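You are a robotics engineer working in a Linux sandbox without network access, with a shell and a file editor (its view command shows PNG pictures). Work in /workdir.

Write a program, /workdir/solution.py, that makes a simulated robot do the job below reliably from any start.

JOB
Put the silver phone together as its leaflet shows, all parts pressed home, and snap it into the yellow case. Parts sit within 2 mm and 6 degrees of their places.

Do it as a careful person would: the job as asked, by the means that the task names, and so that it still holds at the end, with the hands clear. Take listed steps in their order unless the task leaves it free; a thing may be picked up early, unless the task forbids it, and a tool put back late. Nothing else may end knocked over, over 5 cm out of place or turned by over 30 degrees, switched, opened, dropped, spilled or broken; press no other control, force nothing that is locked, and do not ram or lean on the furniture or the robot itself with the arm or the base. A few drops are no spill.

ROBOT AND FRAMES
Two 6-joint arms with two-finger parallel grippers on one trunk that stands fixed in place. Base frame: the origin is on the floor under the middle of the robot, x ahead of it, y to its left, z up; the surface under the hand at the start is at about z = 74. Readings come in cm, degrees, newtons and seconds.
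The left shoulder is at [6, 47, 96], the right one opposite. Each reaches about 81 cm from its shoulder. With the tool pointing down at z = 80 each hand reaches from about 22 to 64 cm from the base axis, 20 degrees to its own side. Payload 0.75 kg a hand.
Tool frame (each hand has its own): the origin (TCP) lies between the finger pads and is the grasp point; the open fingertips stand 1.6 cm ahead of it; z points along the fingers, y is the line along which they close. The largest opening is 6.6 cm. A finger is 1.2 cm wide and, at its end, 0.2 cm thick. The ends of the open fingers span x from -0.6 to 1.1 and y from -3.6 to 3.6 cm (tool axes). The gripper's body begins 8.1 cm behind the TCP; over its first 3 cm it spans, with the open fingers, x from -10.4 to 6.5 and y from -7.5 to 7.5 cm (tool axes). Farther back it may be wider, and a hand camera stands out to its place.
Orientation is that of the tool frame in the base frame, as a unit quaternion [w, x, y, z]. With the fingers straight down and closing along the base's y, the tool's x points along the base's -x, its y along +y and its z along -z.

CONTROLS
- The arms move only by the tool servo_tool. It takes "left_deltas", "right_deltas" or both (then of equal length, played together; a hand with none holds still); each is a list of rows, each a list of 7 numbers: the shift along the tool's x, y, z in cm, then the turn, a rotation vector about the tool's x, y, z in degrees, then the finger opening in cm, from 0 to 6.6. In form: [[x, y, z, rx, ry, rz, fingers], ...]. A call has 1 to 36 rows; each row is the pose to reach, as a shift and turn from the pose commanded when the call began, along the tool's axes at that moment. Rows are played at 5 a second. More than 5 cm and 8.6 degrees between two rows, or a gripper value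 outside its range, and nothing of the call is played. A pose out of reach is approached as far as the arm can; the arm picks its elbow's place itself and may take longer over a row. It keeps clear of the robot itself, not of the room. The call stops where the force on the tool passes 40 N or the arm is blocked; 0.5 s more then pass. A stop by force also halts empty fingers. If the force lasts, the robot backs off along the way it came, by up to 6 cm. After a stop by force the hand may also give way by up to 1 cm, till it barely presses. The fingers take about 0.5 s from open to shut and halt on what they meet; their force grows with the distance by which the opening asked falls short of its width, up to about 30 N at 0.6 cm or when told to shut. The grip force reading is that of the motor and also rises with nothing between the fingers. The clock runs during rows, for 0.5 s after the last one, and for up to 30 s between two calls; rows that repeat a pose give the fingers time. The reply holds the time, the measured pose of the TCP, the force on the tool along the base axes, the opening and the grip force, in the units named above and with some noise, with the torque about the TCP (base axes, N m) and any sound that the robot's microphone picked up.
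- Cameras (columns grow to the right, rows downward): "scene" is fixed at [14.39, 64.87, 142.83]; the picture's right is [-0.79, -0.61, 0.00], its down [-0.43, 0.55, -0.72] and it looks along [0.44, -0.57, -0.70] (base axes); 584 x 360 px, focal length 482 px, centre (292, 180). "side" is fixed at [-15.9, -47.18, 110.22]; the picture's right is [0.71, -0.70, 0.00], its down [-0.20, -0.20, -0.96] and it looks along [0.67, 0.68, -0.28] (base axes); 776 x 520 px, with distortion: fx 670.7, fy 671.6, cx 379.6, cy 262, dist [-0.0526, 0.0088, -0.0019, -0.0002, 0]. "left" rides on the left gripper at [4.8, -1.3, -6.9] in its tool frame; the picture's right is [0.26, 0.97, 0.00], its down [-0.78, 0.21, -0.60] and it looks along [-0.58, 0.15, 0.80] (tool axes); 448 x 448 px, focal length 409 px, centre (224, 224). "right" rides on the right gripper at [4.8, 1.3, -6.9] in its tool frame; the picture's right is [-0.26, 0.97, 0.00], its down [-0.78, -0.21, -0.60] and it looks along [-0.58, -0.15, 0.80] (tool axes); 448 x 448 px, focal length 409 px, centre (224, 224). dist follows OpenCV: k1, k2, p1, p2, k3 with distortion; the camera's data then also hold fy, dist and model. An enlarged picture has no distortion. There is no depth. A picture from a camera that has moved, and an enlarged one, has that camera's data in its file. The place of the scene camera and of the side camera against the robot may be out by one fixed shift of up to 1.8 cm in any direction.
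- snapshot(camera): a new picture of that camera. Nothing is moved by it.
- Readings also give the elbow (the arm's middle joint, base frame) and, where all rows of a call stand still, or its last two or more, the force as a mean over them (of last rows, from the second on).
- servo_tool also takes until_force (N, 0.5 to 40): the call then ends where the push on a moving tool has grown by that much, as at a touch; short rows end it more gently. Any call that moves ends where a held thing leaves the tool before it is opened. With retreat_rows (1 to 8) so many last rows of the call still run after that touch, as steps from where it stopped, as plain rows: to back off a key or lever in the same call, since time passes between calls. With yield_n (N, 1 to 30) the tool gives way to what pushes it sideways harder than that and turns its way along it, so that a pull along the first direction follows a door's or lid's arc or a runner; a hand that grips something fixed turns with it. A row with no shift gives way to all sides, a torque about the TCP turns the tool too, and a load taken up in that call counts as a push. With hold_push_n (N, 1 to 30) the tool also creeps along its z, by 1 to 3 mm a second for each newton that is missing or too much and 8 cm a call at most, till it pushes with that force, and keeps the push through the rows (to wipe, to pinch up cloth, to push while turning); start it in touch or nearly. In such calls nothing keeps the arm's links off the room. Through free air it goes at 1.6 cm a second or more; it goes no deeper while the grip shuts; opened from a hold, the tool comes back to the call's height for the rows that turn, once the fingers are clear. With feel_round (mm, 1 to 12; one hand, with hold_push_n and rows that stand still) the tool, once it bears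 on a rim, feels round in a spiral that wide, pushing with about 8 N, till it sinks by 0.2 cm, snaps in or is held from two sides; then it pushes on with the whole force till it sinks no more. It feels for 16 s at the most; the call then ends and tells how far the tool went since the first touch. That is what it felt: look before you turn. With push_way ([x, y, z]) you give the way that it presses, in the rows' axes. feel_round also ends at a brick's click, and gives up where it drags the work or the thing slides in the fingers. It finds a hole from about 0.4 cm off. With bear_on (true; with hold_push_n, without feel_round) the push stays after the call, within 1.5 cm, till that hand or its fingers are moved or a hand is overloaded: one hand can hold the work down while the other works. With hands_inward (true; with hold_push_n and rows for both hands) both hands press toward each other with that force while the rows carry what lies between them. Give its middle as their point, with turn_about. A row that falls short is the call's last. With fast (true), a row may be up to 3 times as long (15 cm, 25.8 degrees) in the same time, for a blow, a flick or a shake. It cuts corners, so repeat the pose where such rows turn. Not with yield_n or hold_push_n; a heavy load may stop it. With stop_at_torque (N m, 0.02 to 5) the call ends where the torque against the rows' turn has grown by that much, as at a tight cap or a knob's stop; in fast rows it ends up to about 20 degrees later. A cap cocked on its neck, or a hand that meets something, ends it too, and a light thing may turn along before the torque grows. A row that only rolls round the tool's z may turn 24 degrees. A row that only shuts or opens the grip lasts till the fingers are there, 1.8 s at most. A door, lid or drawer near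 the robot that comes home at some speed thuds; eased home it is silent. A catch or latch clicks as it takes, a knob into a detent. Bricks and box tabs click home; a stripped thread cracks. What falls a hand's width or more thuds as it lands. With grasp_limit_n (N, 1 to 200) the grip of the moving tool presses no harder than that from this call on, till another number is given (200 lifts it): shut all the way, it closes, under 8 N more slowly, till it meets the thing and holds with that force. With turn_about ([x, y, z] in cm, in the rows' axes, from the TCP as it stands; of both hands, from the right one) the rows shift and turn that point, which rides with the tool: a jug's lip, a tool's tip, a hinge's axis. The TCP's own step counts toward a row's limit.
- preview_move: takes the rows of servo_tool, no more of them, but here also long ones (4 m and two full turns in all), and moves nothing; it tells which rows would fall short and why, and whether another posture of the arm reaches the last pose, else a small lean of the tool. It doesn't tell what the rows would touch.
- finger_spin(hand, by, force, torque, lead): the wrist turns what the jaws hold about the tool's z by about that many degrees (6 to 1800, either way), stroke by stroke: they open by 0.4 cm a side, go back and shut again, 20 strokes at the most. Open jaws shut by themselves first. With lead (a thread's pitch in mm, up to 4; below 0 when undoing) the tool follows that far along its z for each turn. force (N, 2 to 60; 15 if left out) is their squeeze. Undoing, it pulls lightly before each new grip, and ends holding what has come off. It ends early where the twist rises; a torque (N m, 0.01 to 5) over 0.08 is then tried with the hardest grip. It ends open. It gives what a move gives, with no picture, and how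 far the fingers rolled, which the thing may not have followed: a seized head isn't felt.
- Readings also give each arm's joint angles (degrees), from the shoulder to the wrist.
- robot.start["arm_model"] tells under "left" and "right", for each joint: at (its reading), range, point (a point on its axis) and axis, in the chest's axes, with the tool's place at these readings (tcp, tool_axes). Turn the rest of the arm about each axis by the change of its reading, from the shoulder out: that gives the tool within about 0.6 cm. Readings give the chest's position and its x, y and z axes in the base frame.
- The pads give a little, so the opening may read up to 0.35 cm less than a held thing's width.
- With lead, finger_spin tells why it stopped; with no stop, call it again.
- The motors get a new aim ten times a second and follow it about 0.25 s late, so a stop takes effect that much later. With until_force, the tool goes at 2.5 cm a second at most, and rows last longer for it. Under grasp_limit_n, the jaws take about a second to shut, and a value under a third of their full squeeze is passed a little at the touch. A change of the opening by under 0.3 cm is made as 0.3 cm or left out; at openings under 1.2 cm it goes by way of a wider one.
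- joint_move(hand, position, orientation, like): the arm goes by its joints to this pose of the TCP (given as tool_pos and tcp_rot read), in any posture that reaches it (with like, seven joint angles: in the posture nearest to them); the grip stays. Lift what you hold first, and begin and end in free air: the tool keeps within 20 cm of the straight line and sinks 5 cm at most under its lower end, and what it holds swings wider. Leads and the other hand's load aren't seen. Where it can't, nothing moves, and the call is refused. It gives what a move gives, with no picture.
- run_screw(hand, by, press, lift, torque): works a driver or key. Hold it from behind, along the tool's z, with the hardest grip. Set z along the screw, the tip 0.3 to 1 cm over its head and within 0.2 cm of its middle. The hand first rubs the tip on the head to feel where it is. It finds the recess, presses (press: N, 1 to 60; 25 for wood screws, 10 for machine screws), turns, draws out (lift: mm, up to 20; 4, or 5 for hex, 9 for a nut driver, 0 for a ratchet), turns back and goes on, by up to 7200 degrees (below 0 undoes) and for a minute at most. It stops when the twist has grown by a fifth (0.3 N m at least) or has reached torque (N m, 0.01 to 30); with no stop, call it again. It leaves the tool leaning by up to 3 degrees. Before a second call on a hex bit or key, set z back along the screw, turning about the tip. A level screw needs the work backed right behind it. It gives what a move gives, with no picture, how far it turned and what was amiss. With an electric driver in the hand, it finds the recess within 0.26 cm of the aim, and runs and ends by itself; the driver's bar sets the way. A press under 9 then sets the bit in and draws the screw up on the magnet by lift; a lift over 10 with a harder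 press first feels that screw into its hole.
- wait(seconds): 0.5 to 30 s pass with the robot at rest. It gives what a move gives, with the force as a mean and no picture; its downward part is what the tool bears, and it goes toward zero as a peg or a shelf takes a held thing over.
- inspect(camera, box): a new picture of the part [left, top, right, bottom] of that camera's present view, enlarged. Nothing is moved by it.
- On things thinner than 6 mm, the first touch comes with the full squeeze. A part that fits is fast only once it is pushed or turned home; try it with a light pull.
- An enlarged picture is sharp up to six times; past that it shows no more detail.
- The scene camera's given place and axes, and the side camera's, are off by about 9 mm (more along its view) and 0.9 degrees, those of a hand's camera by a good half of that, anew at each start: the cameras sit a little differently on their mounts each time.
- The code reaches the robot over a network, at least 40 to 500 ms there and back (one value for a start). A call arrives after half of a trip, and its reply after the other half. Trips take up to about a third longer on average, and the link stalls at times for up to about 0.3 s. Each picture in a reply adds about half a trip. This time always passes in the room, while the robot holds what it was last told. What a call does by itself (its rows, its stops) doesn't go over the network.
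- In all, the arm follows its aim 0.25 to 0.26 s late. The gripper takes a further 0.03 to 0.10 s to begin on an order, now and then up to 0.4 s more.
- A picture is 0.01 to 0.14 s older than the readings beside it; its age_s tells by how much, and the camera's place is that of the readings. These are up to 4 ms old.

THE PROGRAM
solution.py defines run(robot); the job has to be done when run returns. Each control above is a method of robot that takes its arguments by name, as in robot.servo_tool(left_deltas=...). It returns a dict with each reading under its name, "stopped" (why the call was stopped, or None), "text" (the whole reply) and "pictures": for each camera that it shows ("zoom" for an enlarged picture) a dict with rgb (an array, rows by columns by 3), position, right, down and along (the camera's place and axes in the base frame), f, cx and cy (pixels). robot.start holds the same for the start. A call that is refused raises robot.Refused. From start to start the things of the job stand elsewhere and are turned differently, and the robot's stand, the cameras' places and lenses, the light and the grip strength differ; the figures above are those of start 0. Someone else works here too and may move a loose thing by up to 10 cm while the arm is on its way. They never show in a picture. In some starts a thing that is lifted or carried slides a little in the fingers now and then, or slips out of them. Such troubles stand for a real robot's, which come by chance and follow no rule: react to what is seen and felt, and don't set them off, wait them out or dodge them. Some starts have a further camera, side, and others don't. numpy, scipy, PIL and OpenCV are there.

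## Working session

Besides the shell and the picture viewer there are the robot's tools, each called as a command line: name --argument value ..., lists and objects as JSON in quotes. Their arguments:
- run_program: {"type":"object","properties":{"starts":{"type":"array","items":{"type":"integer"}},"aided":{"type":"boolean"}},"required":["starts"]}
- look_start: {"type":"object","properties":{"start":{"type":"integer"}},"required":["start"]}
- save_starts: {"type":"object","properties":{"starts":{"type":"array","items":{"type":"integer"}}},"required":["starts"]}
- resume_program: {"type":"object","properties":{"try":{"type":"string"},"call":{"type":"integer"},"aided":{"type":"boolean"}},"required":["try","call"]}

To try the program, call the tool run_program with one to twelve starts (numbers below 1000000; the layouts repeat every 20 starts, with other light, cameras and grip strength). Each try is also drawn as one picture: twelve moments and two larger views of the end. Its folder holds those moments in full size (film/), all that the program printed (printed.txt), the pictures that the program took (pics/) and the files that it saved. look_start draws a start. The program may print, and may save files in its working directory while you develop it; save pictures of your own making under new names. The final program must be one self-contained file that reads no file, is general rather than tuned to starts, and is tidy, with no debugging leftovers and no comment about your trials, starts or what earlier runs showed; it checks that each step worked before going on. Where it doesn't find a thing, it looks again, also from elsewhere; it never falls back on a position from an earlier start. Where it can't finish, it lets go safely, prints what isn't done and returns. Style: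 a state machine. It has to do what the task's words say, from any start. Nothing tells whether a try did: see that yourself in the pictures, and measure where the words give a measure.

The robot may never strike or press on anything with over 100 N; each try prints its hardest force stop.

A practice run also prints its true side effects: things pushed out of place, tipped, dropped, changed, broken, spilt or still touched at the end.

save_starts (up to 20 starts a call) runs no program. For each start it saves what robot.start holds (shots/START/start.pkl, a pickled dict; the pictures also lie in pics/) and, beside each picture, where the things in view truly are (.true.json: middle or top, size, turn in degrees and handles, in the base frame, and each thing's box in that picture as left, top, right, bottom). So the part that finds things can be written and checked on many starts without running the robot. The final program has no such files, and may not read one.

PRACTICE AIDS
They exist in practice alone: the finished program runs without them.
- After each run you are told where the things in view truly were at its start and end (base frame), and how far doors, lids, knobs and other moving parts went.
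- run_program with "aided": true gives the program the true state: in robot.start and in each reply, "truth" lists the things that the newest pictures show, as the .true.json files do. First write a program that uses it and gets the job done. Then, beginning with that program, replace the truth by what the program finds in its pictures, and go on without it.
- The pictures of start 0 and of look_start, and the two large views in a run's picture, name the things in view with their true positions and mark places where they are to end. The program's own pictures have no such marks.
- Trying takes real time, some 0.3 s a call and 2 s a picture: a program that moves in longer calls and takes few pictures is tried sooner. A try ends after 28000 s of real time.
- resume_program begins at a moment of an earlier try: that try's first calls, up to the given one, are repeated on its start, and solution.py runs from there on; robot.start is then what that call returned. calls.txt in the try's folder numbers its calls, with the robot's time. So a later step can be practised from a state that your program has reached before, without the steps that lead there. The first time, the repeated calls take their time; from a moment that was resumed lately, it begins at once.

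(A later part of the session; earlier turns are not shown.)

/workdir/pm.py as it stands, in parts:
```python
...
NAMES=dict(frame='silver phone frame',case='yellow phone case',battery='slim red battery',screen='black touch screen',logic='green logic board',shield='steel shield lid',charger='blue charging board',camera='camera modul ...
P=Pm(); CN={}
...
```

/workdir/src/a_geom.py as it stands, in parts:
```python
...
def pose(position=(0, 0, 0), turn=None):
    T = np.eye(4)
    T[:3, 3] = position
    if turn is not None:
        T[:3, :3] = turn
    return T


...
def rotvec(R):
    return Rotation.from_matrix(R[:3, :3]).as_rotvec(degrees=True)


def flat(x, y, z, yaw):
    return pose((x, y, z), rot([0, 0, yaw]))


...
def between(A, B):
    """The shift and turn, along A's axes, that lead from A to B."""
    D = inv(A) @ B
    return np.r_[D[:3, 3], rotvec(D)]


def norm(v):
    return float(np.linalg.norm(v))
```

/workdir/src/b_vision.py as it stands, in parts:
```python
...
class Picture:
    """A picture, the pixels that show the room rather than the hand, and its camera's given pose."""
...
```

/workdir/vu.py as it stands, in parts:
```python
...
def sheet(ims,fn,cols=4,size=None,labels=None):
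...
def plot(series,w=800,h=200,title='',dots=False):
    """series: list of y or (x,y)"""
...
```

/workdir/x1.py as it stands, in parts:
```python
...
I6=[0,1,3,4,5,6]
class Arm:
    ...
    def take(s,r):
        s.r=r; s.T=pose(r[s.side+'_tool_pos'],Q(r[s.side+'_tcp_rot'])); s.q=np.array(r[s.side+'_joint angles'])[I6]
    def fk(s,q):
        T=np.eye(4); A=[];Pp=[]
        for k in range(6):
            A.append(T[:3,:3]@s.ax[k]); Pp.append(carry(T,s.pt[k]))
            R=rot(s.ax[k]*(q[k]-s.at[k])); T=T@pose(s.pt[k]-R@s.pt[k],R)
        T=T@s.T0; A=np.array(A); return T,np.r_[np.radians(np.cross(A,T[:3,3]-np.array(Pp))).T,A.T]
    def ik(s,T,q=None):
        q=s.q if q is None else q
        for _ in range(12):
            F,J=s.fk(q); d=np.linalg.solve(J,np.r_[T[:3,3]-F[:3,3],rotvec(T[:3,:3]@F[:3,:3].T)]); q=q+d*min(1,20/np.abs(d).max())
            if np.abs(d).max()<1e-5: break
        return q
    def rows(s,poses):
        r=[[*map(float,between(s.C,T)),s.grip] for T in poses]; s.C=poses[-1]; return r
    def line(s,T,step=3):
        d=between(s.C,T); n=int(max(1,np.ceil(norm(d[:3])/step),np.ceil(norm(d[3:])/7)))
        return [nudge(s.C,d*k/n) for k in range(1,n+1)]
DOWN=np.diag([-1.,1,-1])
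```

run_program --starts '[9]' --aided true

```text
start 9: the program crashed; ended at 780 s after 620 calls; force stops 0; side effects: none; picture: runs/008_start9/film.png
truly, at the start (base frame, cm): yellow phone case middle [48.3, -5.9, 74.4], turned -89.0 degrees; earpiece speaker middle [39.8, 19.7, 75.5], turned -5.0 degrees; square loudspeaker middle [40.3, -29.3, 75.5], turned -77.0 degrees; vibration motor middle [42.6, -34.3, 75.5], turned 15.0 degrees; silver phone frame middle [29.4, -6.4, 74.3], turned -80.0 degrees; green logic board middle [46.8, 8.5, 75.4], turned -95.0 degrees; steel shield lid middle [48.7, 13.9, 75.4], turned -81.0 degrees; camera module middle [48.8, 18.9, 75.5], turned -104.0 degrees; blue charging board middle [38.0, -24.3, 75.5], turned -57.0 degrees; slim red battery middle [55.4, 30.1, 74.2], turned 77.0 degrees; black touch screen middle [48.0, -25.7, 75.4], turned -68.0 degrees; square parts board middle [44.8, -27.2, 74.6], turned -65.0 degrees; square parts board middle [43.5, 13.8, 74.6], turned -95.0 degrees
truly, at the end (base frame, cm): yellow phone case middle [48.3, -5.9, 74.4], turned -89.0 degrees; earpiece speaker middle [39.8, 19.7, 75.5], turned -5.0 degrees; square loudspeaker middle [40.3, -29.3, 75.5], turned -77.0 degrees; vibration motor middle [42.6, -34.3, 75.5], turned 15.0 degrees; silver phone frame middle [29.4, -6.4, 74.3], turned -80.0 degrees; green logic board middle [46.8, 8.5, 75.4], turned -95.0 degrees; steel shield lid middle [48.7, 13.9, 75.4], turned -81.0 degrees; camera module middle [48.8, 18.9, 75.5], turned -104.0 degrees; blue charging board middle [38.0, -24.3, 75.5], turned -57.0 degrees; slim red battery middle [55.4, 30.1, 74.2], turned 77.0 degrees; black touch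 screen middle [48.0, -25.7, 75.4], turned -68.0 degrees; square parts board middle [43.5, 13.8, 74.6], turned -95.0 degrees; green plug middle [42.2, 42.1, 74.5], turned -90.0 degrees; green plug middle [42.2, 48.9, 74.5], turned -90.0 degrees; square parts board middle [44.8, -27.2, 74.6], turned -65.0 degrees; green lead middle [30.9, 45.5, 74.2]
Traceback (most recent call last):
  File "solution.py", line 25, in run
    seq([d+amp*gain*(-1)**i*(1-.75*i/n) for i in range(n) for _ in range(per)]+[d,d],('dither',per,gain))
    ~~~^^^^^^^^^^^^^^^^^^^^^^^^^^^^^^^^^^^^^^^^^^^^^^^^^^^^^^^^^^^^^^^^^^^^^^^^^^^^^^^^^^^^^^^^^^^^^^^^^^
  File "solution.py", line 14, in seq
    def seq(D,tag): P=[at(d) for d in D]; play([[p[0] for p in P],[p[1] for p in P]],tag)
                                          ~~~~^^^^^^^^^^^^^^^^^^^^^^^^^^^^^^^^^^^^^^^^^^^
  File "solution.py", line 6, in play
    n=max(map(len,P)); r=robot.servo_tool(**{a.side+'_deltas':a.rows(p+[p[-1]]*(n-len(p))) for a,p in zip(A,P)}); rec(r,tag)
                         ~~~~~~~~~~~~~~~~^^^^^^^^^^^^^^^^^^^^^^^^^^^^^^^^^^^^^^^^^^^^^^^^^^^^^^^^^^^^^^^^^^^^^^^
Refused: row 2 steps farther than a row can; nothing moved
```

```bash
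cd /workdir && cat > solution.py <<'EOF'
import sys; sys.path.insert(0,'/workdir')
from x1 import *
log=[]
def run(robot):
    try: main(robot)
    finally: pickle.dump(({k:v for k,v in robot.start.items() if k!='pictures'},log),open('out.pkl','wb'))
def main(robot):
    A=[Arm(robot,'left'),Arm(robot,'right')]
    def play(P,tag):
        n=max(map(len,P)); r=robot.servo_tool(**{a.side+'_deltas':a.rows(p+[p[-1]]*(n-len(p))) for a,p in zip(A,P)}); rec(r,tag)
    def rec(r,tag):
        for a in A: a.take(r)
        if r['stopped']: print(tag,r['stopped'])
        log.append(dict(tag=tag,t=r['clock'],a=[(a.C,a.T,a.q,r[a.side+'_wrist_force'],r[a.side+'_torque']) for a in A]))
    play([a.line(pose(p,DOWN)) for a,p in zip(A,[(45,25,86),(33,-4,84)])],'go')
    q0=[a.ik(a.C) for a in A]
    def at(d): return [a.fk(q+d)[0] for a,q in zip(A,q0)]
    def seq(D,tag): P=[at(d) for d in D]; play([[p[0] for p in P],[p[1] for p in P]],tag)
    rng=np.random.default_rng(0); amp=np.array([.5,2.2,-1.2,.7,-.8,.8])
    for per in (1,2,3):
      for gain in (.8,1.3):
        for k in range(8):
            d=rng.normal(size=6)*.4; n=34//per
            seq([d],'pre')
            seq([d+amp*gain*(-1)**i*(1-.75*i/n) for i in range(n) for _ in range(per)]+[d,d],('dither',per,gain))
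    for j,st in enumerate([.04,.15,.08,.05,.06,.08]):
        e=np.eye(6)[j]; x=0
        for sg,n in ((1,22),(-1,44),(1,22)):
            for k in range(n): x+=sg*st; seq([e*x],('ramp',j))
            for k in range(5): rec(robot.wait(seconds=[.5,1,2,4,8][k]),('ramp',j))
EOF
```

```text
(no output)
```

run_program --starts '[9]' --aided true

```text
start 9: the program ran to its end; ended at 1194 s after 715 calls; force stops 0; side effects: none; picture: runs/009_start9/film.png
truly, at the start (base frame, cm): yellow phone case middle [48.3, -5.9, 74.4], turned -89.0 degrees; earpiece speaker middle [39.8, 19.7, 75.5], turned -5.0 degrees; square loudspeaker middle [40.3, -29.3, 75.5], turned -77.0 degrees; vibration motor middle [42.6, -34.3, 75.5], turned 15.0 degrees; silver phone frame middle [29.4, -6.4, 74.3], turned -80.0 degrees; green logic board middle [46.8, 8.5, 75.4], turned -95.0 degrees; steel shield lid middle [48.7, 13.9, 75.4], turned -81.0 degrees; camera module middle [48.8, 18.9, 75.5], turned -104.0 degrees; blue charging board middle [38.0, -24.3, 75.5], turned -57.0 degrees; slim red battery middle [55.4, 30.1, 74.2], turned 77.0 degrees; black touch screen middle [48.0, -25.7, 75.4], turned -68.0 degrees; square parts board middle [44.8, -27.2, 74.6], turned -65.0 degrees; square parts board middle [43.5, 13.8, 74.6], turned -95.0 degrees
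truly, at the end (base frame, cm): yellow phone case middle [48.3, -5.9, 74.4], turned -89.0 degrees; earpiece speaker middle [39.8, 19.7, 75.5], turned -5.0 degrees; square loudspeaker middle [40.3, -29.3, 75.5], turned -77.0 degrees; vibration motor middle [42.6, -34.3, 75.5], turned 15.0 degrees; silver phone frame middle [29.4, -6.4, 74.3], turned -80.0 degrees; green logic board middle [46.8, 8.5, 75.4], turned -95.0 degrees; steel shield lid middle [48.7, 13.9, 75.4], turned -81.0 degrees; camera module middle [48.8, 18.9, 75.5], turned -104.0 degrees; blue charging board middle [38.0, -24.3, 75.5], turned -57.0 degrees; slim red battery middle [55.4, 30.1, 74.2], turned 77.0 degrees; black touch screen middle [48.0, -25.7, 75.4], turned -68.0 degrees; square parts board middle [43.5, 13.8, 74.6], turned -95.0 degrees; green plug middle [42.2, 42.1, 74.5], turned -90.0 degrees; green plug middle [42.2, 48.9, 74.5], turned -90.0 degrees; square parts board middle [44.8, -27.2, 74.6], turned -65.0 degrees; green lead middle [30.9, 45.5, 74.2]
```

```bash
cd /workdir && cat > t12.py <<'EOF'
from x1 import *
from vu import plot
np.set_printoptions(precision=3,suppress=True,linewidth=200)
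st,log=pickle.load(open('runs/009_start9/out.pkl','rb'))
A=[Arm(None,s,st) for s in ('left','right')]
for i,a in enumerate(A):
    for per in (1,2,3):
        for g in (.8,1.3):
            E=np.array([np.r_[e['a'][i][1][:3,3]-e['a'][i][0][:3,3],a.ik(e['a'][i][1],e['a'][i][2])-a.ik(e['a'][i][0],e['a'][i][2])] for e in log if e['tag']==('dither',per,g)])
            print(a.side,per,g,'mean',E.mean(0),'sd',E.std(0))
ims=[]
for j in range(6):
    row=[]
    for i,a in enumerate(A):
        L=[e['a'][i] for e in log if e['tag']==('ramp',j)]
        qc=np.array([a.ik(e[0],e[2]) for e in L]); qi=[]
        for e in L:
            F,J=a.fk(e[2]); d=np.r_[e[1][:3,3]-F[:3,3],rotvec(e[1][:3,:3]@F[:3,:3].T)]; W=np.diag(1/np.array([.01]*3+[.04]*3))
            qi.append(e[2]+np.linalg.solve(J.T@W@W@J+np.eye(6)/.03**2,J.T@W@W@d))
        qi=np.array(qi)
        row.append(plot([qc[:,j],qi[:,j]],800,190,f'{a.side} {j}'))
    ims.append(np.hstack(row))
sheet(ims,'v/a.png',1)
EOF
python t12.py
```

```text
left 1 0.8 mean [-0.254 -0.114 -0.365 -0.101  0.267  0.346  0.995 -0.256 -0.571] sd [0.027 0.036 0.123 0.04  0.193 0.087 0.108 0.122 0.092]
left 1 1.3 mean [-0.241 -0.118 -0.307 -0.101  0.217  0.308  0.985 -0.211 -0.55 ] sd [0.027 0.016 0.048 0.045 0.083 0.07  0.092 0.104 0.115]
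left 2 0.8 mean [-0.245 -0.131 -0.335 -0.099  0.259  0.295  1.019 -0.211 -0.537] sd [0.057 0.025 0.048 0.044 0.073 0.166 0.088 0.133 0.083]
left 2 1.3 mean [-0.196 -0.163 -0.288 -0.061  0.232  0.238  0.939 -0.268 -0.386] sd [0.087 0.042 0.112 0.058 0.046 0.195 0.113 0.25  0.109]
left 3 0.8 mean [-0.24  -0.17  -0.325 -0.069  0.264  0.263  1.051 -0.219 -0.424] sd [0.027 0.045 0.073 0.051 0.059 0.084 0.094 0.157 0.15 ]
left 3 1.3 mean [-0.171 -0.21  -0.27  -0.048  0.289  0.102  0.998 -0.19  -0.389] sd [0.046 0.02  0.061 0.059 0.067 0.154 0.103 0.158 0.164]
right 1 0.8 mean [ 0.015 -0.179 -0.657  0.003  0.82  -0.145 -0.347  0.137  0.104] sd [0.027 0.042 0.154 0.025 0.143 0.081 0.074 0.137 0.102]
right 1 1.3 mean [ 0.006 -0.223 -0.736 -0.017  0.897 -0.114 -0.338  0.144  0.107] sd [0.039 0.041 0.087 0.034 0.101 0.129 0.064 0.18  0.078]
right 2 0.8 mean [ 0.008 -0.15  -0.657  0.038  0.857 -0.208 -0.378  0.154  0.179] sd [0.04  0.054 0.058 0.025 0.072 0.14  0.111 0.264 0.136]
right 2 1.3 mean [ 0.    -0.067 -0.676  0.102  0.898 -0.25  -0.395  0.01   0.397] sd [0.059 0.047 0.097 0.06  0.112 0.136 0.074 0.184 0.137]
right 3 0.8 mean [-0.001 -0.113 -0.634  0.064  0.898 -0.341 -0.365  0.271  0.333] sd [0.066 0.053 0.147 0.045 0.089 0.181 0.082 0.154 0.09 ]
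right 3 1.3 mean [-0.015 -0.119 -0.678  0.025  0.876 -0.21  -0.228  0.105  0.271] sd [0.052 0.059 0.107 0.08  0.085 0.126 0.134 0.169 0.198]
```

View /workdir/v/a.png

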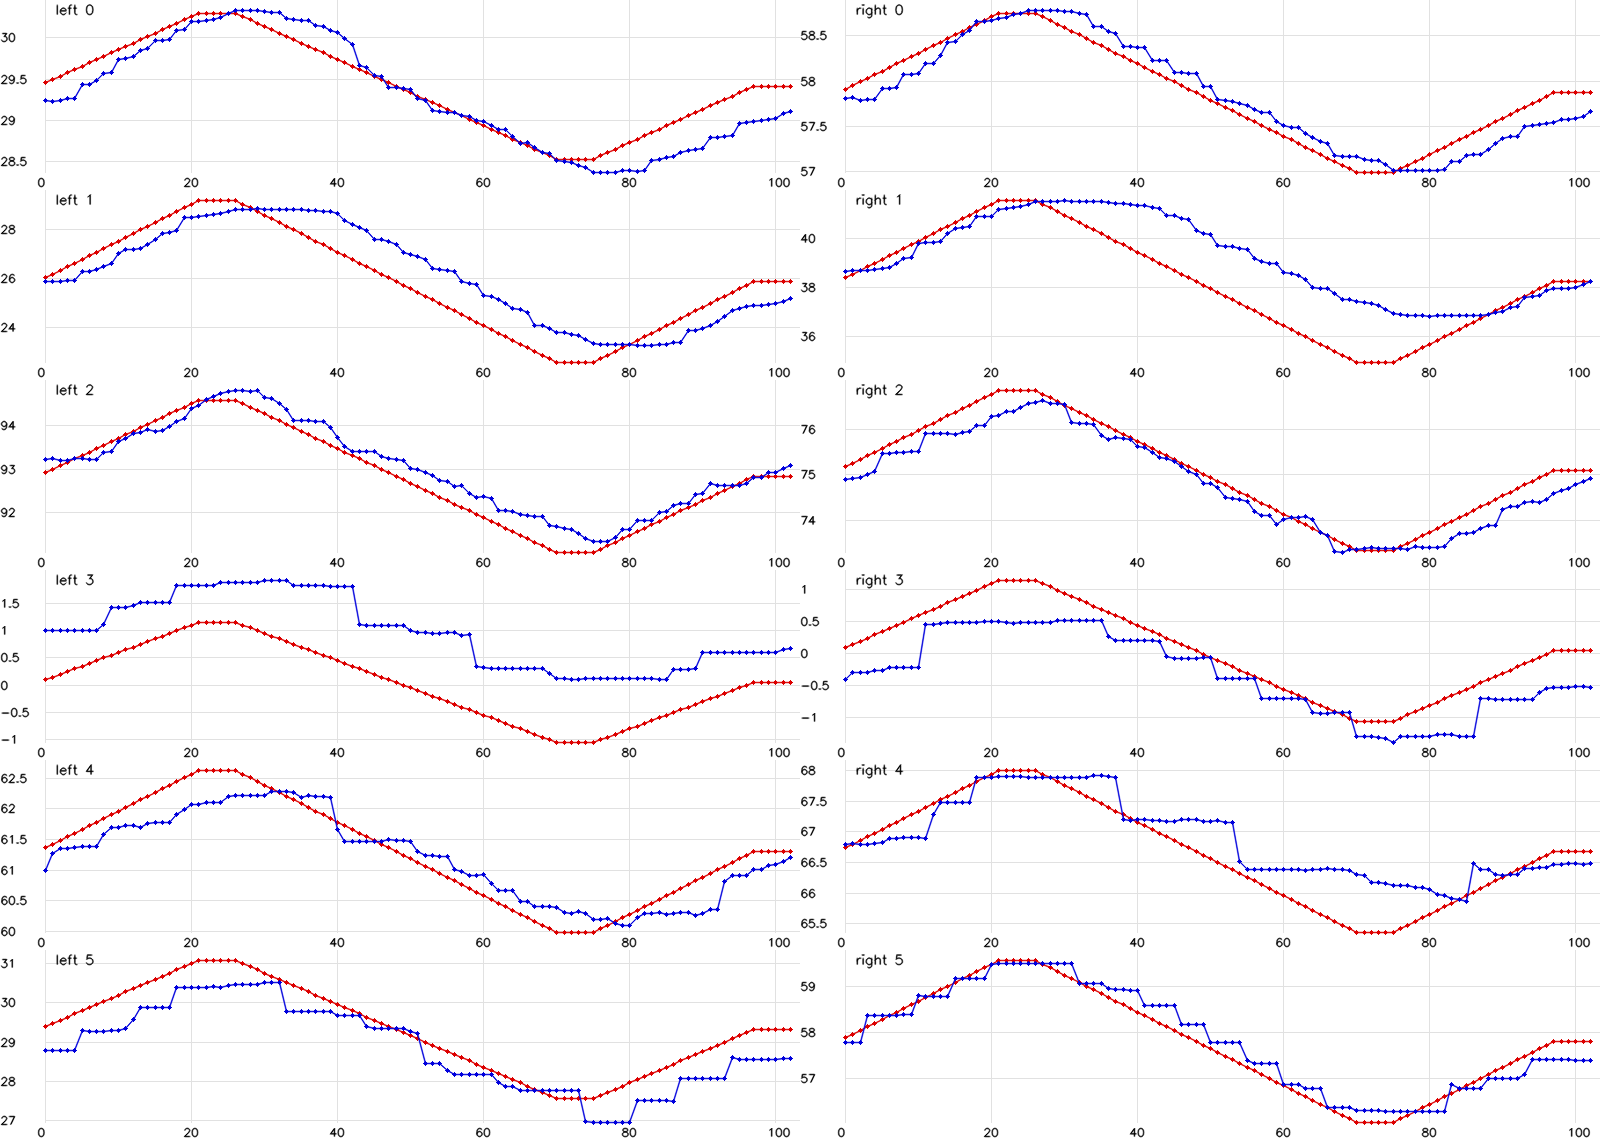

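```bash
cd /workdir
ls -la --time-style=full-iso runs/009_start9 runs/008_start9 | head -30; python - <<'EOF'
import pickle,json,glob
o=pickle.load(open('/workdir/runs/007_start12/out.pkl','rb'))
for p in o['views'][3]['pics'][:2]: print({k:v for k,v in p.items() if k!='rgb'})
for t in o['truth']: print(t)
EOF
head -5 runs/009_start9/calls.txt | cut -c1-200
```

```text
runs/008_start9:
total 1492
drwxr-xr-x  4 agent agent    4096 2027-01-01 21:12:58.621083584 +0000 .
drwxr-xr-x 10 agent agent    4096 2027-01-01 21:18:27.453095603 +0000 ..
-rw-r--r--  1 agent agent   13498 1970-01-01 00:00:00.000000000 +0000 calls.txt
drwxr-xr-x  2 agent agent    4096 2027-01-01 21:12:58.449083578 +0000 film
-rw-r--r--  1 agent agent 1485336 1970-01-01 00:00:00.000000000 +0000 film.png
drwxr-xr-x  2 agent agent    4096 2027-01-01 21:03:21.176126624 +0000 pics
-rw-r--r--  1 agent agent    1248 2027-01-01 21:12:41.725082967 +0000 printed.txt
-rw-r--r--  1 agent agent    1461 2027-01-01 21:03:20.646255636 +0000 solution.py

runs/009_start9:
total 2124
drwxr-xr-x  4 agent agent    4096 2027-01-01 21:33:01.873127562 +0000 .
drwxr-xr-x 10 agent agent    4096 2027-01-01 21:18:27.453095603 +0000 ..
-rw-r--r--  1 agent agent   15918 1970-01-01 00:00:00.000000000 +0000 calls.txt
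drwxr-xr-x  2 agent agent    4096 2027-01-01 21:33:01.809127560 +0000 film
-rw-r--r--  1 agent agent 1471744 1970-01-01 00:00:00.000000000 +0000 film.png
-rw-r--r--  1 agent agent  662543 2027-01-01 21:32:37.305126664 +0000 out.pkl
drwxr-xr-x  2 agent agent    4096 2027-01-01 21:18:28.018907322 +0000 pics
-rw-r--r--  1 agent agent       0 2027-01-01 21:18:27.957095621 +0000 printed.txt
-rw-r--r--  1 agent agent    1512 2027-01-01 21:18:27.457291425 +0000 solution.py
{'position': array([39.96, 42.84, 94.65]), 'right': array([ 0.9047, -0.4262,  0.0033]), 'down': array([-0.3424, -0.7219,  0.6014]), 'along': array([-0.2539, -0.5452, -0.799 ]), 'f': 408.8, 'cx': 224.0, 'cy': 224.0, 'age_s': 0.097}
{'position': array([39.96, 42.84, 94.65]), 'right': array([ 0.9047, -0.4262,  0.0034]), 'down': array([-0.3424, -0.7219,  0.6014]), 'along': array([-0.2539, -0.5452, -0.799 ]), 'f': 1990.8, 'cx': -170.4, 'cy': -68.2, 'age_s': 0.109}
{'name': 'yellow phone case', 'centre': [44.7, 6.7, 74.4], 'size': [13.3, 6.4, 0.9], 'yaw': -85.0, 'tilt': 0, 'foot_top_z': [74.0, 74.9]}
{'name': 'earpiece speaker', 'centre': [31.2, 35.9, 75.5], 'size': [1.4, 2.1, 0.4], 'yaw': -21.0, 'tilt': 0, 'foot_top_z': [75.3, 75.7]}
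{'name': 'square loudspeaker', 'centre': [32.3, -12.4, 75.5], 'size': [1.6, 1.6, 0.4], 'yaw': -120.0, 'tilt': 0, 'foot_top_z': [75.3, 75.7]}
{'name': 'vibration motor', 'centre': [30.6, -17.6, 75.5], 'size': [1.6, 1.2, 0.4], 'yaw': -28.0, 'tilt': 0, 'foot_top_z': [75.3, 75.7]}
{'name': 'silver phone frame', 'centre': [32.8, 7.4, 74.3], 'size': [12.8, 5.9, 0.6], 'yaw': -91.0, 'tilt': 0, 'foot_top_z': [74.0, 74.6]}
{'name': 'green logic board', 'centre': [34.9, 23.3, 75.4], 'size': [2.2, 5.0, 0.3], 'yaw': -111.0, 'tilt': 0, 'foot_top_z': [75.3, 75.6]}
{'name': 'steel shield lid', 'centre': [38.2, 27.9, 75.4], 'size': [1.9, 1.7, 0.1], 'yaw': -97.0, 'tilt': 0, 'foot_top_z': [75.3, 75.4]}
{'name': 'camera module', 'centre': [39.6, 32.7, 75.5], 'size': [1.7, 2.2, 0.4], 'yaw': -120.0, 'tilt': 0, 'foot_top_z': [75.3, 75.7]}
{'name': 'blue charging board', 'centre': [34.0, -7.1, 75.5], 'size': [1.6, 1.5, 0.4], 'yaw': -100.0, 'tilt': 0, 'foot_top_z': [75.3, 75.7]}
{'name': 'slim red battery', 'centre': [24.4, 14.8, 74.2], 'size': [5.7, 5.0, 0.4], 'yaw': -143.0, 'tilt': 0, 'foot_top_z': [74.0, 74.4]}
{'name': 'black touch screen', 'centre': [40.4, -15.0, 75.4], 'size': [12.7, 5.8, 0.3], 'yaw': -111.0, 'tilt': 0, 'foot_top_z': [75.3, 75.6]}
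{'name': 'square parts board', 'centre': [33.1, 29.3, 74.6], 'size': [17.0, 17.0, 1.3], 'yaw': -111.0, 'tilt': 0, 'foot_top_z': [74.0, 75.3]}
{'name': 'square parts board', 'centre': [37.1, -13.9, 74.6], 'size': [17.0, 17.0, 1.3], 'yaw': -108.0, 'tilt': 0, 'foot_top_z': [74.0, 75.3]}
{'name': 'smartphone leaflet', 'centre': [67.4, 17.1, 87.3], 'size': [42.0, 19.3, 26.5], 'yaw': -74.0, 'tilt': 0, 'foot_top_z': [74.0, 100.5]}
{'name': 'green plug', 'centre': [42.2, 57.1, 74.5], 'size': [1.0, 1.0, 4.7], 'yaw': -90.0, 'tilt': 90, 'foot_top_z': [74.0, 74.9]}
{'name': 'long parts board', 'centre': [49.3, -48.8, 74.6], 'size': [17.0, 33.0, 1.3], 'yaw': -90.0, 'tilt': 0, 'foot_top_z': [74.0, 75.3]}
1 3.0 s servo_tool
2 3.9 s servo_tool
3 11.7 s servo_tool
4 12.5 s servo_tool
5 20.4 s servo_tool
```

```bash
cd /workdir && python - <<'EOF'
import pickle,numpy as np
from vu import *
o=pickle.load(open('runs/004_start0/out.pkl','rb'))
print(list(o.keys())[:40])
g=lambda k:(o[k]['rgb'] if isinstance(o[k],dict) else o[k])
sheet([g('leaf0'),g('leaf1'),g('leaf2'),g('leaf5')],'v/a.png',2,800)
EOF
```

```text
['leaf0', 'leaf1', 'leaf2', 'leaf3', 'leaf4', 'leaf5', 'leaf6', 'leaf7', 'leaf8', 'silver phone frame', 'silver phone framez', 'yellow phone case', 'yellow phone casez', 'green logic board', 'green logic boardz', 'steel shield lid', 'steel shield lidz', 'camera module', 'camera modulez', 'earpiece speaker', 'earpiece speakerz', 'blue charging board', 'blue charging boardz', 'square loudspeaker', 'square loudspeakerz', 'vibration motor', 'vibration motorz', 'slim red battery', 'slim red batteryz', 'black touch screen', 'black touch screenz']
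```

View /workdir/v/a.png

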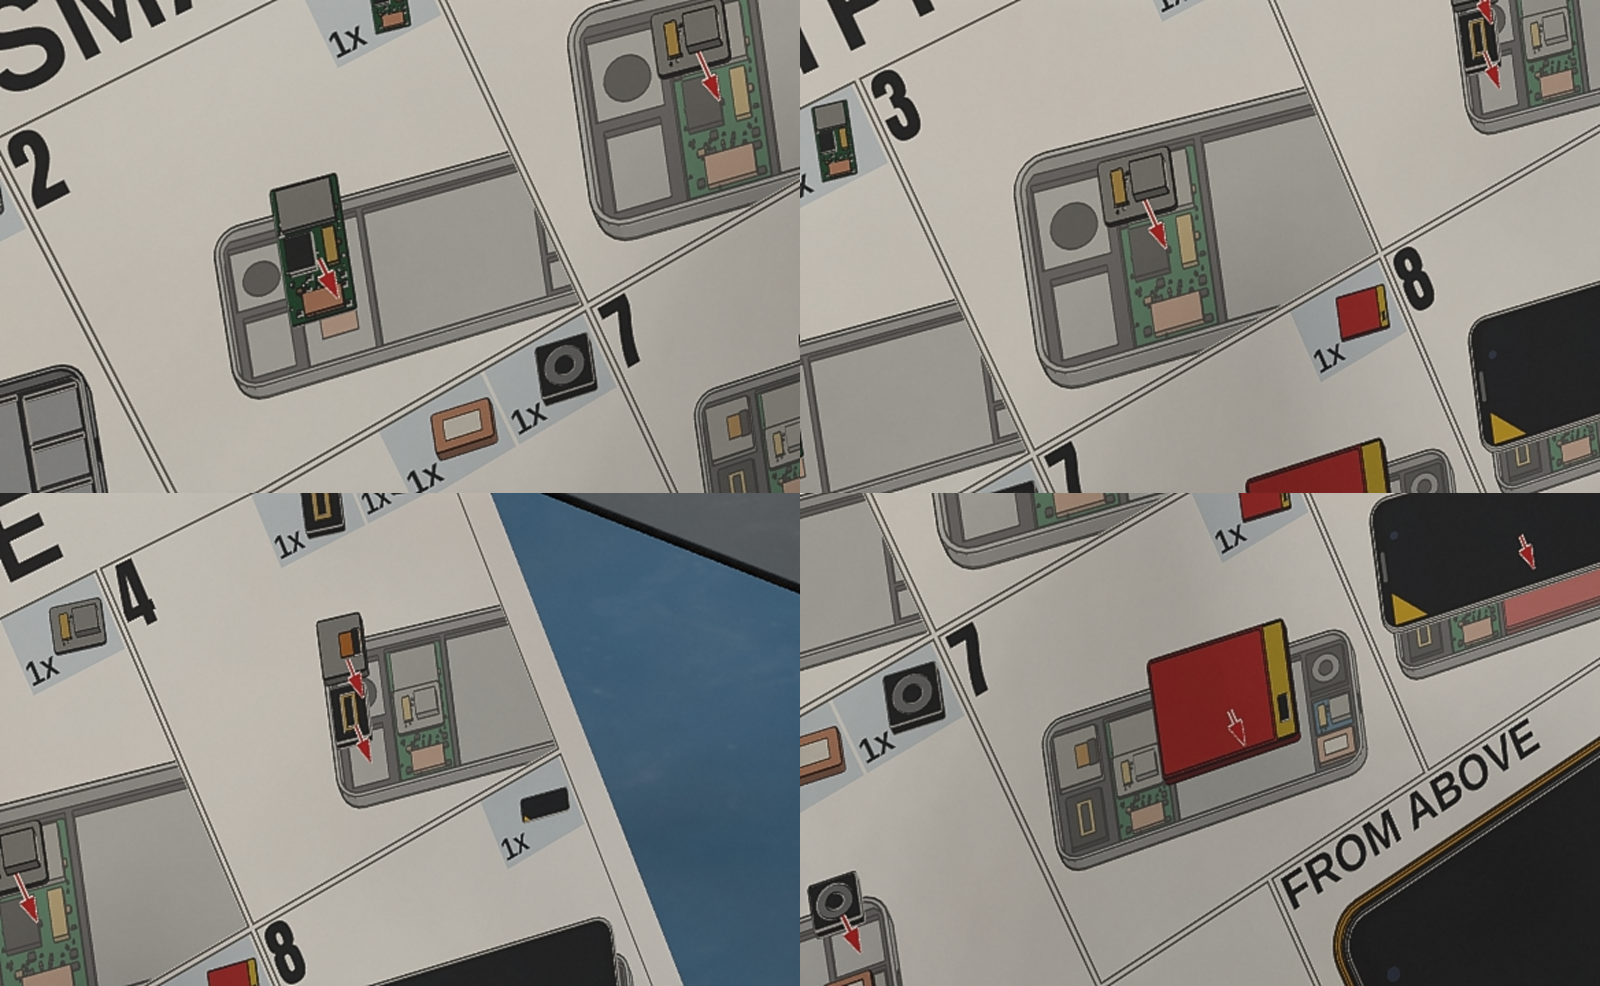

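```bash
cd /workdir && cat > t13.py <<'EOF'
from ba import *
from x1 import Arm,I6
np.set_printoptions(precision=2,suppress=True,linewidth=200)
o=pickle.load(open('runs/007_start12/out.pkl','rb'))
v,VT,M=pickle.load(open('pv2.pkl','rb')); P.v.update(v)
W={n:flat(v[f'@{n}.x'],v[f'@{n}.y'],v.get(f'@{n}.z',74),100*v[f'@{n}.yaw']) for n in NAMES}
D=[]
for k,w in enumerate(o['views']):
    n=max(w['T'],key=lambda n:w['T'][n][1]+(n in('frame','logic','screen'))*.25)
    T=w['T'][n][0]@inv(W[n]); d=[norm(between(inv(T),inv(X))*[1,1,1,.3,.3,.3]) for X in VT[:18]]; j=int(np.argmin(d))
    if d[j]<5: D.append((w['side'],w['r'],inv(VT[j]),Picture(w['pics'][0]).given))
    print(k,j,round(d[j],1),end='; ')
pickle.dump((o['start'],D,M),open('views12.pkl','wb'))
print()
for side in ('left','right'):
    a=Arm(None,side,o['start']); rows=[]
    for s,r,C,g in D:
        if s!=side: continue
        a.take(r); H=a.T@TIP; Hv=C@inv(M[side]); rows.append((a.ik(a.T),Hv))
        print(side,a.q,'err',Hv[:3,3]-H[:3,3],rotvec(Hv[:3,:3]@H[:3,:3].T),'dq',a.ik(Hv@inv(TIP))-a.ik(a.T))
    def res(x,mode):
        out=[]
        for q,Hv in rows:
            T,J=a.fk(q); lever=-J[2]*57.3/50
            H=a.fk(q+x[:6]+(x[15:18]@np.eye(6)[[1,2,4]])*lever*(mode>1))[0]@TIP@pose(x[6:9]*(mode>0),rot(x[9:12]*(mode>0)))
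            H=flat(x[12],x[13],0,x[14])@H
            out.append(between(H,Hv)/[.1,.1,.1,.2,.2,.2])
        return np.r_[np.concatenate(out),x/np.r_[[2]*6,.3,.3,.3,1,1,1,.1,.1,.3,2,2,2]]
    for mode in (0,1,2):
        s=least_squares(res,np.zeros(18),args=(mode,)); r=s.fun[:-18].reshape(-1,6)*[.1,.1,.1,.2,.2,.2]
        print(mode,s.x,'rms',np.sqrt((r**2).mean(0)))
EOF
python t13.py
```

```text
0 0 0.9; 1 1 0.9; 2 2 0.3; 3 3 0.7; 4 4 2.2; 5 5 1.6; 6 5 7.3; 7 5 7.7; 8 6 0.8; 9 7 0.6; 10 8 0.4; 11 9 0.4; 12 10 11.0; 13 10 0.2; 14 11 0.8; 15 12 0.2; 16 13 0.2; 17 14 0.3; 
left [ 49.8  -5.5 134.3  -0.4  51.2  49.8] err [0.25 1.4  0.03] [ 2.99  2.88 -1.96] dq [-2.46  1.24 -1.32  0.05  4.22 -4.47]
left [ 34.4   8.3 113.5  11.7  75.2  29.8] err [0.06 0.84 0.49] [ 1.04  3.45 -2.53] dq [-1.24  1.61 -2.24 -0.46  4.75 -2.93]
left [ 23.9 -10.9 140.   -0.2  51.2 -46.2] err [-0.2   0.71  0.03] [ 1.34  3.74 -1.93] dq [-1.48  1.96 -1.89  0.12  3.91 -3.49]
left [  15.2    5.1  121.     0.3   53.8 -115.1] err [-0.22  0.41  0.08] [ 0.77  3.98 -2.12] dq [-0.73  1.88 -2.66  0.2   4.83 -2.95]
left [  32.4    5.9  119.9   -1.    54.5 -174.2] err [-0.06  0.96  0.02] [ 2.04  3.63 -1.96] dq [-1.41  1.61 -2.2   0.12  4.7  -3.51]
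left [  33.9    6.7  118.8   -2.2   54.7 -174.2] err [-0.02  0.98  0.02] [ 2.25  3.5  -1.86] dq [-1.35  1.59 -2.19  0.02  4.66 -3.37]
left [ 47.7  11.2 113.7   0.2  54.9 -22.9] err [ 0.3   1.24 -0.05] [ 2.88  2.94 -1.98] dq [-1.71  1.47 -1.9   0.03  4.56 -3.69]
left [ 36.8  22.1  96.6   0.1  61.1 -93.3] err [ 0.06  1.   -0.03] [ 2.33  3.31 -1.94] dq [-1.11  1.67 -2.59 -0.03  4.97 -3.03]
left [  50.7   29.8   83.7   -0.6   66.5 -174.2] err [ 0.35  1.35 -0.13] [ 3.24  2.77 -2.06] dq [-1.35  1.55 -2.35 -0.06  5.03 -3.45]
left [  50.9   31.2   81.5   -1.2   67.4 -174.2] err [ 0.34  1.34 -0.12] [ 3.35  2.76 -1.99] dq [-1.29  1.6  -2.48 -0.11  5.16 -3.35]
0 [-1.5   0.25 -0.2   0.07  4.06 -2.49  0.   -0.    0.   -0.    0.   -0.    0.16  0.09 -1.05  0.    0.    0.  ] rms [0.03 0.08 0.05 0.08 0.12 0.06]
1 [-1.56  0.37 -0.21  0.04  3.93 -2.11 -0.02  0.07 -0.08 -0.02 -0.06  0.52  0.14  0.04 -0.96  0.    0.    0.  ] rms [0.04 0.07 0.05 0.09 0.1  0.06]
2 [-1.58  0.19 -0.26  0.04  3.98 -2.1  -0.02  0.07 -0.05 -0.02 -0.05  0.52  0.15  0.04 -0.99  0.14  0.19  0.18] rms [0.03 0.07 0.05 0.09 0.09 0.06]
right [46.9 30.7 78.2 14.6 85.2 43.9] err [-0.18  0.4   0.23] [2.89 1.04 0.44] dq [-0.61 -0.57  0.85  2.46 -1.09 -2.28]
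right [ 55.   39.4  65.5   0.   75.1 124.8] err [-0.27  0.21  0.11] [2.09 1.49 0.88] dq [-0.63 -0.68  1.1   2.54 -1.22 -2.19]
right [ 44.9  46.1  53.3   0.   80.6 175. ] err [-0.16  0.18  0.12] [2.54 1.2  1.15] dq [-0.79 -0.93  1.56  2.71 -1.5  -2.43]
right [ 44.6  46.2  53.6   0.2  80.4 175.1] err [-0.2   0.21  0.11] [2.41 1.24 1.03] dq [-0.71 -0.8   1.35  2.65 -1.29 -2.24]
right [ 44.   46.1  54.8   0.6  79.7 175.2] err [-0.19  0.23  0.14] [2.42 1.17 1.06] dq [-0.7  -0.78  1.27  2.61 -1.24 -2.31]
0 [-0.6  -0.36  0.5   2.57 -0.91 -2.34  0.   -0.   -0.   -0.    0.   -0.   -0.02 -0.03 -0.18  0.    0.    0.  ] rms [0.02 0.02 0.01 0.08 0.07 0.04]
1 [-0.57 -0.44  0.53  2.53 -0.92 -1.83 -0.04  0.01  0.05  0.1  -0.03 -0.46 -0.02 -0.03 -0.16  0.    0.    0.  ] rms [0.01 0.02 0.01 0.04 0.05 0.04]
2 [-0.58 -0.45  0.38  2.52 -0.96 -1.82 -0.03  0.01  0.05  0.1  -0.02 -0.46 -0.01 -0.02 -0.14 -0.03  0.41 -0.06] rms [0.01 0.02 0.01 0.05 0.05 0.04]
```

```bash
cd /workdir
cat > solution.py <<'EOF'
import sys; sys.path.insert(0,'/workdir')
from x1 import *
log=[]
def run(robot):
    try: main(robot)
    finally: pickle.dump(({k:v for k,v in robot.start.items() if k!='pictures'},log),open('out.pkl','wb'))
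def main(robot):
    A=[Arm(robot,'left'),Arm(robot,'right')]
    def play(P,tag):
        n=max(map(len,P)); r=robot.servo_tool(**{a.side+'_deltas':a.rows(p+[p[-1]]*(n-len(p))) for a,p in zip(A,P)})
        for a in A: a.take(r)
        if r['stopped']: print(tag,r['stopped'])
        log.append(dict(tag=tag,t=r['clock'],a=[(a.C,a.T,a.q) for a in A]))
    play([a.line(pose(p,DOWN)) for a,p in zip(A,[(45,25,82),(33,-4,82)])],'go')
    q0=np.array([a.ik(a.C) for a in A])
    def seq(D,tag): play([[a.fk(d[i])[0] for d in D] for i,a in enumerate(A)],tag)
    rng=np.random.default_rng(0); amp=np.array([.5,2.2,-1.2,.7,-.8,.8]); U=np.array([.6,2.4,1.2,1.2,1.2,1.2])
    now=lambda:np.array([a.ik(a.T) for a in A])
    cs=[]
    for k in range(3):
        seq([q0+amp*1.1*(-1)**i*(1-.75*i/24) for i in range(24)]+[q0],'dither'); cs.append(q0-now())
    c=np.mean(cs,0)
    for k in range(200):
        q=now(); n=int(rng.choice([1,1,2,4,10])); u=rng.uniform(0,1,(2,6))*U*(1 if n<4 else .7)
        u*=np.sign(rng.normal(size=(2,6))*.7-(q+c-q0))
        seq([q+c+u]*n+[q+c],('pulse',n,u))
EOF
```

```text
(no output)
```

run_program --starts '[9,14]' --aided true

```text
start 9: the program ran to its end; ended at 330 s after 204 calls; force stops 0; side effects: none; picture: runs/010_start9/film.png
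truly, at the start (base frame, cm): yellow phone case middle [48.3, -5.9, 74.4], turned -89.0 degrees; earpiece speaker middle [39.8, 19.7, 75.5], turned -5.0 degrees; square loudspeaker middle [40.3, -29.3, 75.5], turned -77.0 degrees; vibration motor middle [42.6, -34.3, 75.5], turned 15.0 degrees; silver phone frame middle [29.4, -6.4, 74.3], turned -80.0 degrees; green logic board middle [46.8, 8.5, 75.4], turned -95.0 degrees; steel shield lid middle [48.7, 13.9, 75.4], turned -81.0 degrees; camera module middle [48.8, 18.9, 75.5], turned -104.0 degrees; blue charging board middle [38.0, -24.3, 75.5], turned -57.0 degrees; slim red battery middle [55.4, 30.1, 74.2], turned 77.0 degrees; black touch screen middle [48.0, -25.7, 75.4], turned -68.0 degrees; square parts board middle [44.8, -27.2, 74.6], turned -65.0 degrees; square parts board middle [43.5, 13.8, 74.6], turned -95.0 degrees
truly, at the end (base frame, cm): yellow phone case middle [48.3, -5.9, 74.4], turned -89.0 degrees; earpiece speaker middle [39.8, 19.7, 75.5], turned -5.0 degrees; square loudspeaker middle [40.3, -29.3, 75.5], turned -77.0 degrees; vibration motor middle [42.6, -34.3, 75.5], turned 15.0 degrees; silver phone frame middle [29.4, -6.4, 74.3], turned -80.0 degrees; green logic board middle [46.8, 8.5, 75.4], turned -95.0 degrees; steel shield lid middle [48.7, 13.9, 75.4], turned -81.0 degrees; camera module middle [48.8, 18.9, 75.5], turned -104.0 degrees; blue charging board middle [38.0, -24.3, 75.5], turned -57.0 degrees; slim red battery middle [55.4, 30.1, 74.2], turned 77.0 degrees; black touch screen middle [48.0, -25.7, 75.4], turned -68.0 degrees; square parts board middle [43.5, 13.8, 74.6], turned -95.0 degrees; green plug middle [42.2, 42.1, 74.5], turned -90.0 degrees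; square parts board middle [44.8, -27.2, 74.6], turned -65.0 degrees; green plug middle [42.2, 48.9, 74.5], turned -90.0 degrees; green lead middle [30.9, 45.5, 74.2]

start 14: the program ran to its end; ended at 398 s after 204 calls; force stops 0; side effects: none; picture: runs/010_start14/film.png
truly, at the start (base frame, cm): yellow phone case middle [57.2, 0.0, 74.4], turned 117.0 degrees; earpiece speaker middle [41.0, 25.5, 75.5], turned 3.0 degrees; square loudspeaker middle [38.3, -21.7, 75.5], turned -83.0 degrees; vibration motor middle [40.1, -26.9, 75.5], turned 9.0 degrees; silver phone frame middle [40.3, 0.9, 74.3], turned -92.0 degrees; green logic board middle [49.7, 15.5, 75.4], turned -87.0 degrees; steel shield lid middle [50.7, 21.1, 75.4], turned -73.0 degrees; camera module middle [50.0, 26.1, 75.5], turned -96.0 degrees; blue charging board middle [36.5, -16.5, 75.5], turned -63.0 degrees; slim red battery middle [35.3, 12.4, 74.5], turned 84.0 degrees; black touch screen middle [46.3, -19.0, 75.4], turned -74.0 degrees; square parts board middle [43.0, -20.1, 74.6], turned -71.0 degrees; square parts board middle [45.6, 20.3, 74.6], turned -87.0 degrees
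truly, at the end (base frame, cm): yellow phone case middle [57.2, 0.0, 74.4], turned 117.0 degrees; earpiece speaker middle [41.0, 25.5, 75.5], turned 3.0 degrees; square loudspeaker middle [38.3, -21.7, 75.5], turned -83.0 degrees; vibration motor middle [40.1, -26.9, 75.5], turned 9.0 degrees; silver phone frame middle [40.3, 0.9, 74.3], turned -92.0 degrees; green logic board middle [49.7, 15.5, 75.4], turned -87.0 degrees; steel shield lid middle [50.7, 21.1, 75.4], turned -73.0 degrees; camera module middle [50.0, 26.1, 75.5], turned -96.0 degrees; blue charging board middle [36.5, -16.5, 75.5], turned -63.0 degrees; slim red battery middle [35.3, 12.4, 74.5], turned 84.0 degrees; black touch screen middle [46.3, -19.0, 75.4], turned -74.0 degrees; square parts board middle [45.6, 20.3, 74.6], turned -87.0 degrees; square parts board middle [43.0, -20.1, 74.6], turned -71.0 degrees; green lead middle [40.9, 50.5, 74.2]; smartphone leaflet middle [78.0, -3.6, 87.3], turned -79.0 degrees
```

```bash
cd /workdir && ls -l --time-style=full-iso runs/010_start*/{solution.py,out.pkl} && cat > t14.py <<'EOF'
from x1 import *
from vu import plot
ims=[[] for _ in range(6)]
for run in ('runs/010_start9','runs/010_start14'):
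  st,log=pickle.load(open(run+'/out.pkl','rb'))
  for i,s in enumerate(('left','right')):
    a=Arm(None,s,st); q=np.array([a.ik(e['a'][i][1],e['a'][i][2]) for e in log]); dq=np.diff(q,axis=0)[3:]
    n=np.array([e['tag'][1] for e in log[4:]]); u=np.array([e['tag'][2][i] for e in log[4:]])
    for j in range(6): ims[j].append(plot([(u[n==k,j],dq[n==k,j]) for k in (1,2,4,10)],430,200,f'{run[-2:]} {s} {j}',dots=True))
sheet([np.hstack(r) for r in ims],'v/a.png',1)
EOF
python t14.py
```

```text
-rw-r--r-- 1 agent agent 200627 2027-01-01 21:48:01.389160439 +0000 runs/010_start14/out.pkl
-rw-r--r-- 1 agent agent   1299 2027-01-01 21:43:14.552060438 +0000 runs/010_start14/solution.py
-rw-r--r-- 1 agent agent 200621 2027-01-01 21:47:24.813159102 +0000 runs/010_start9/out.pkl
-rw-r--r-- 1 agent agent   1299 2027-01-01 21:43:14.216410908 +0000 runs/010_start9/solution.py
```

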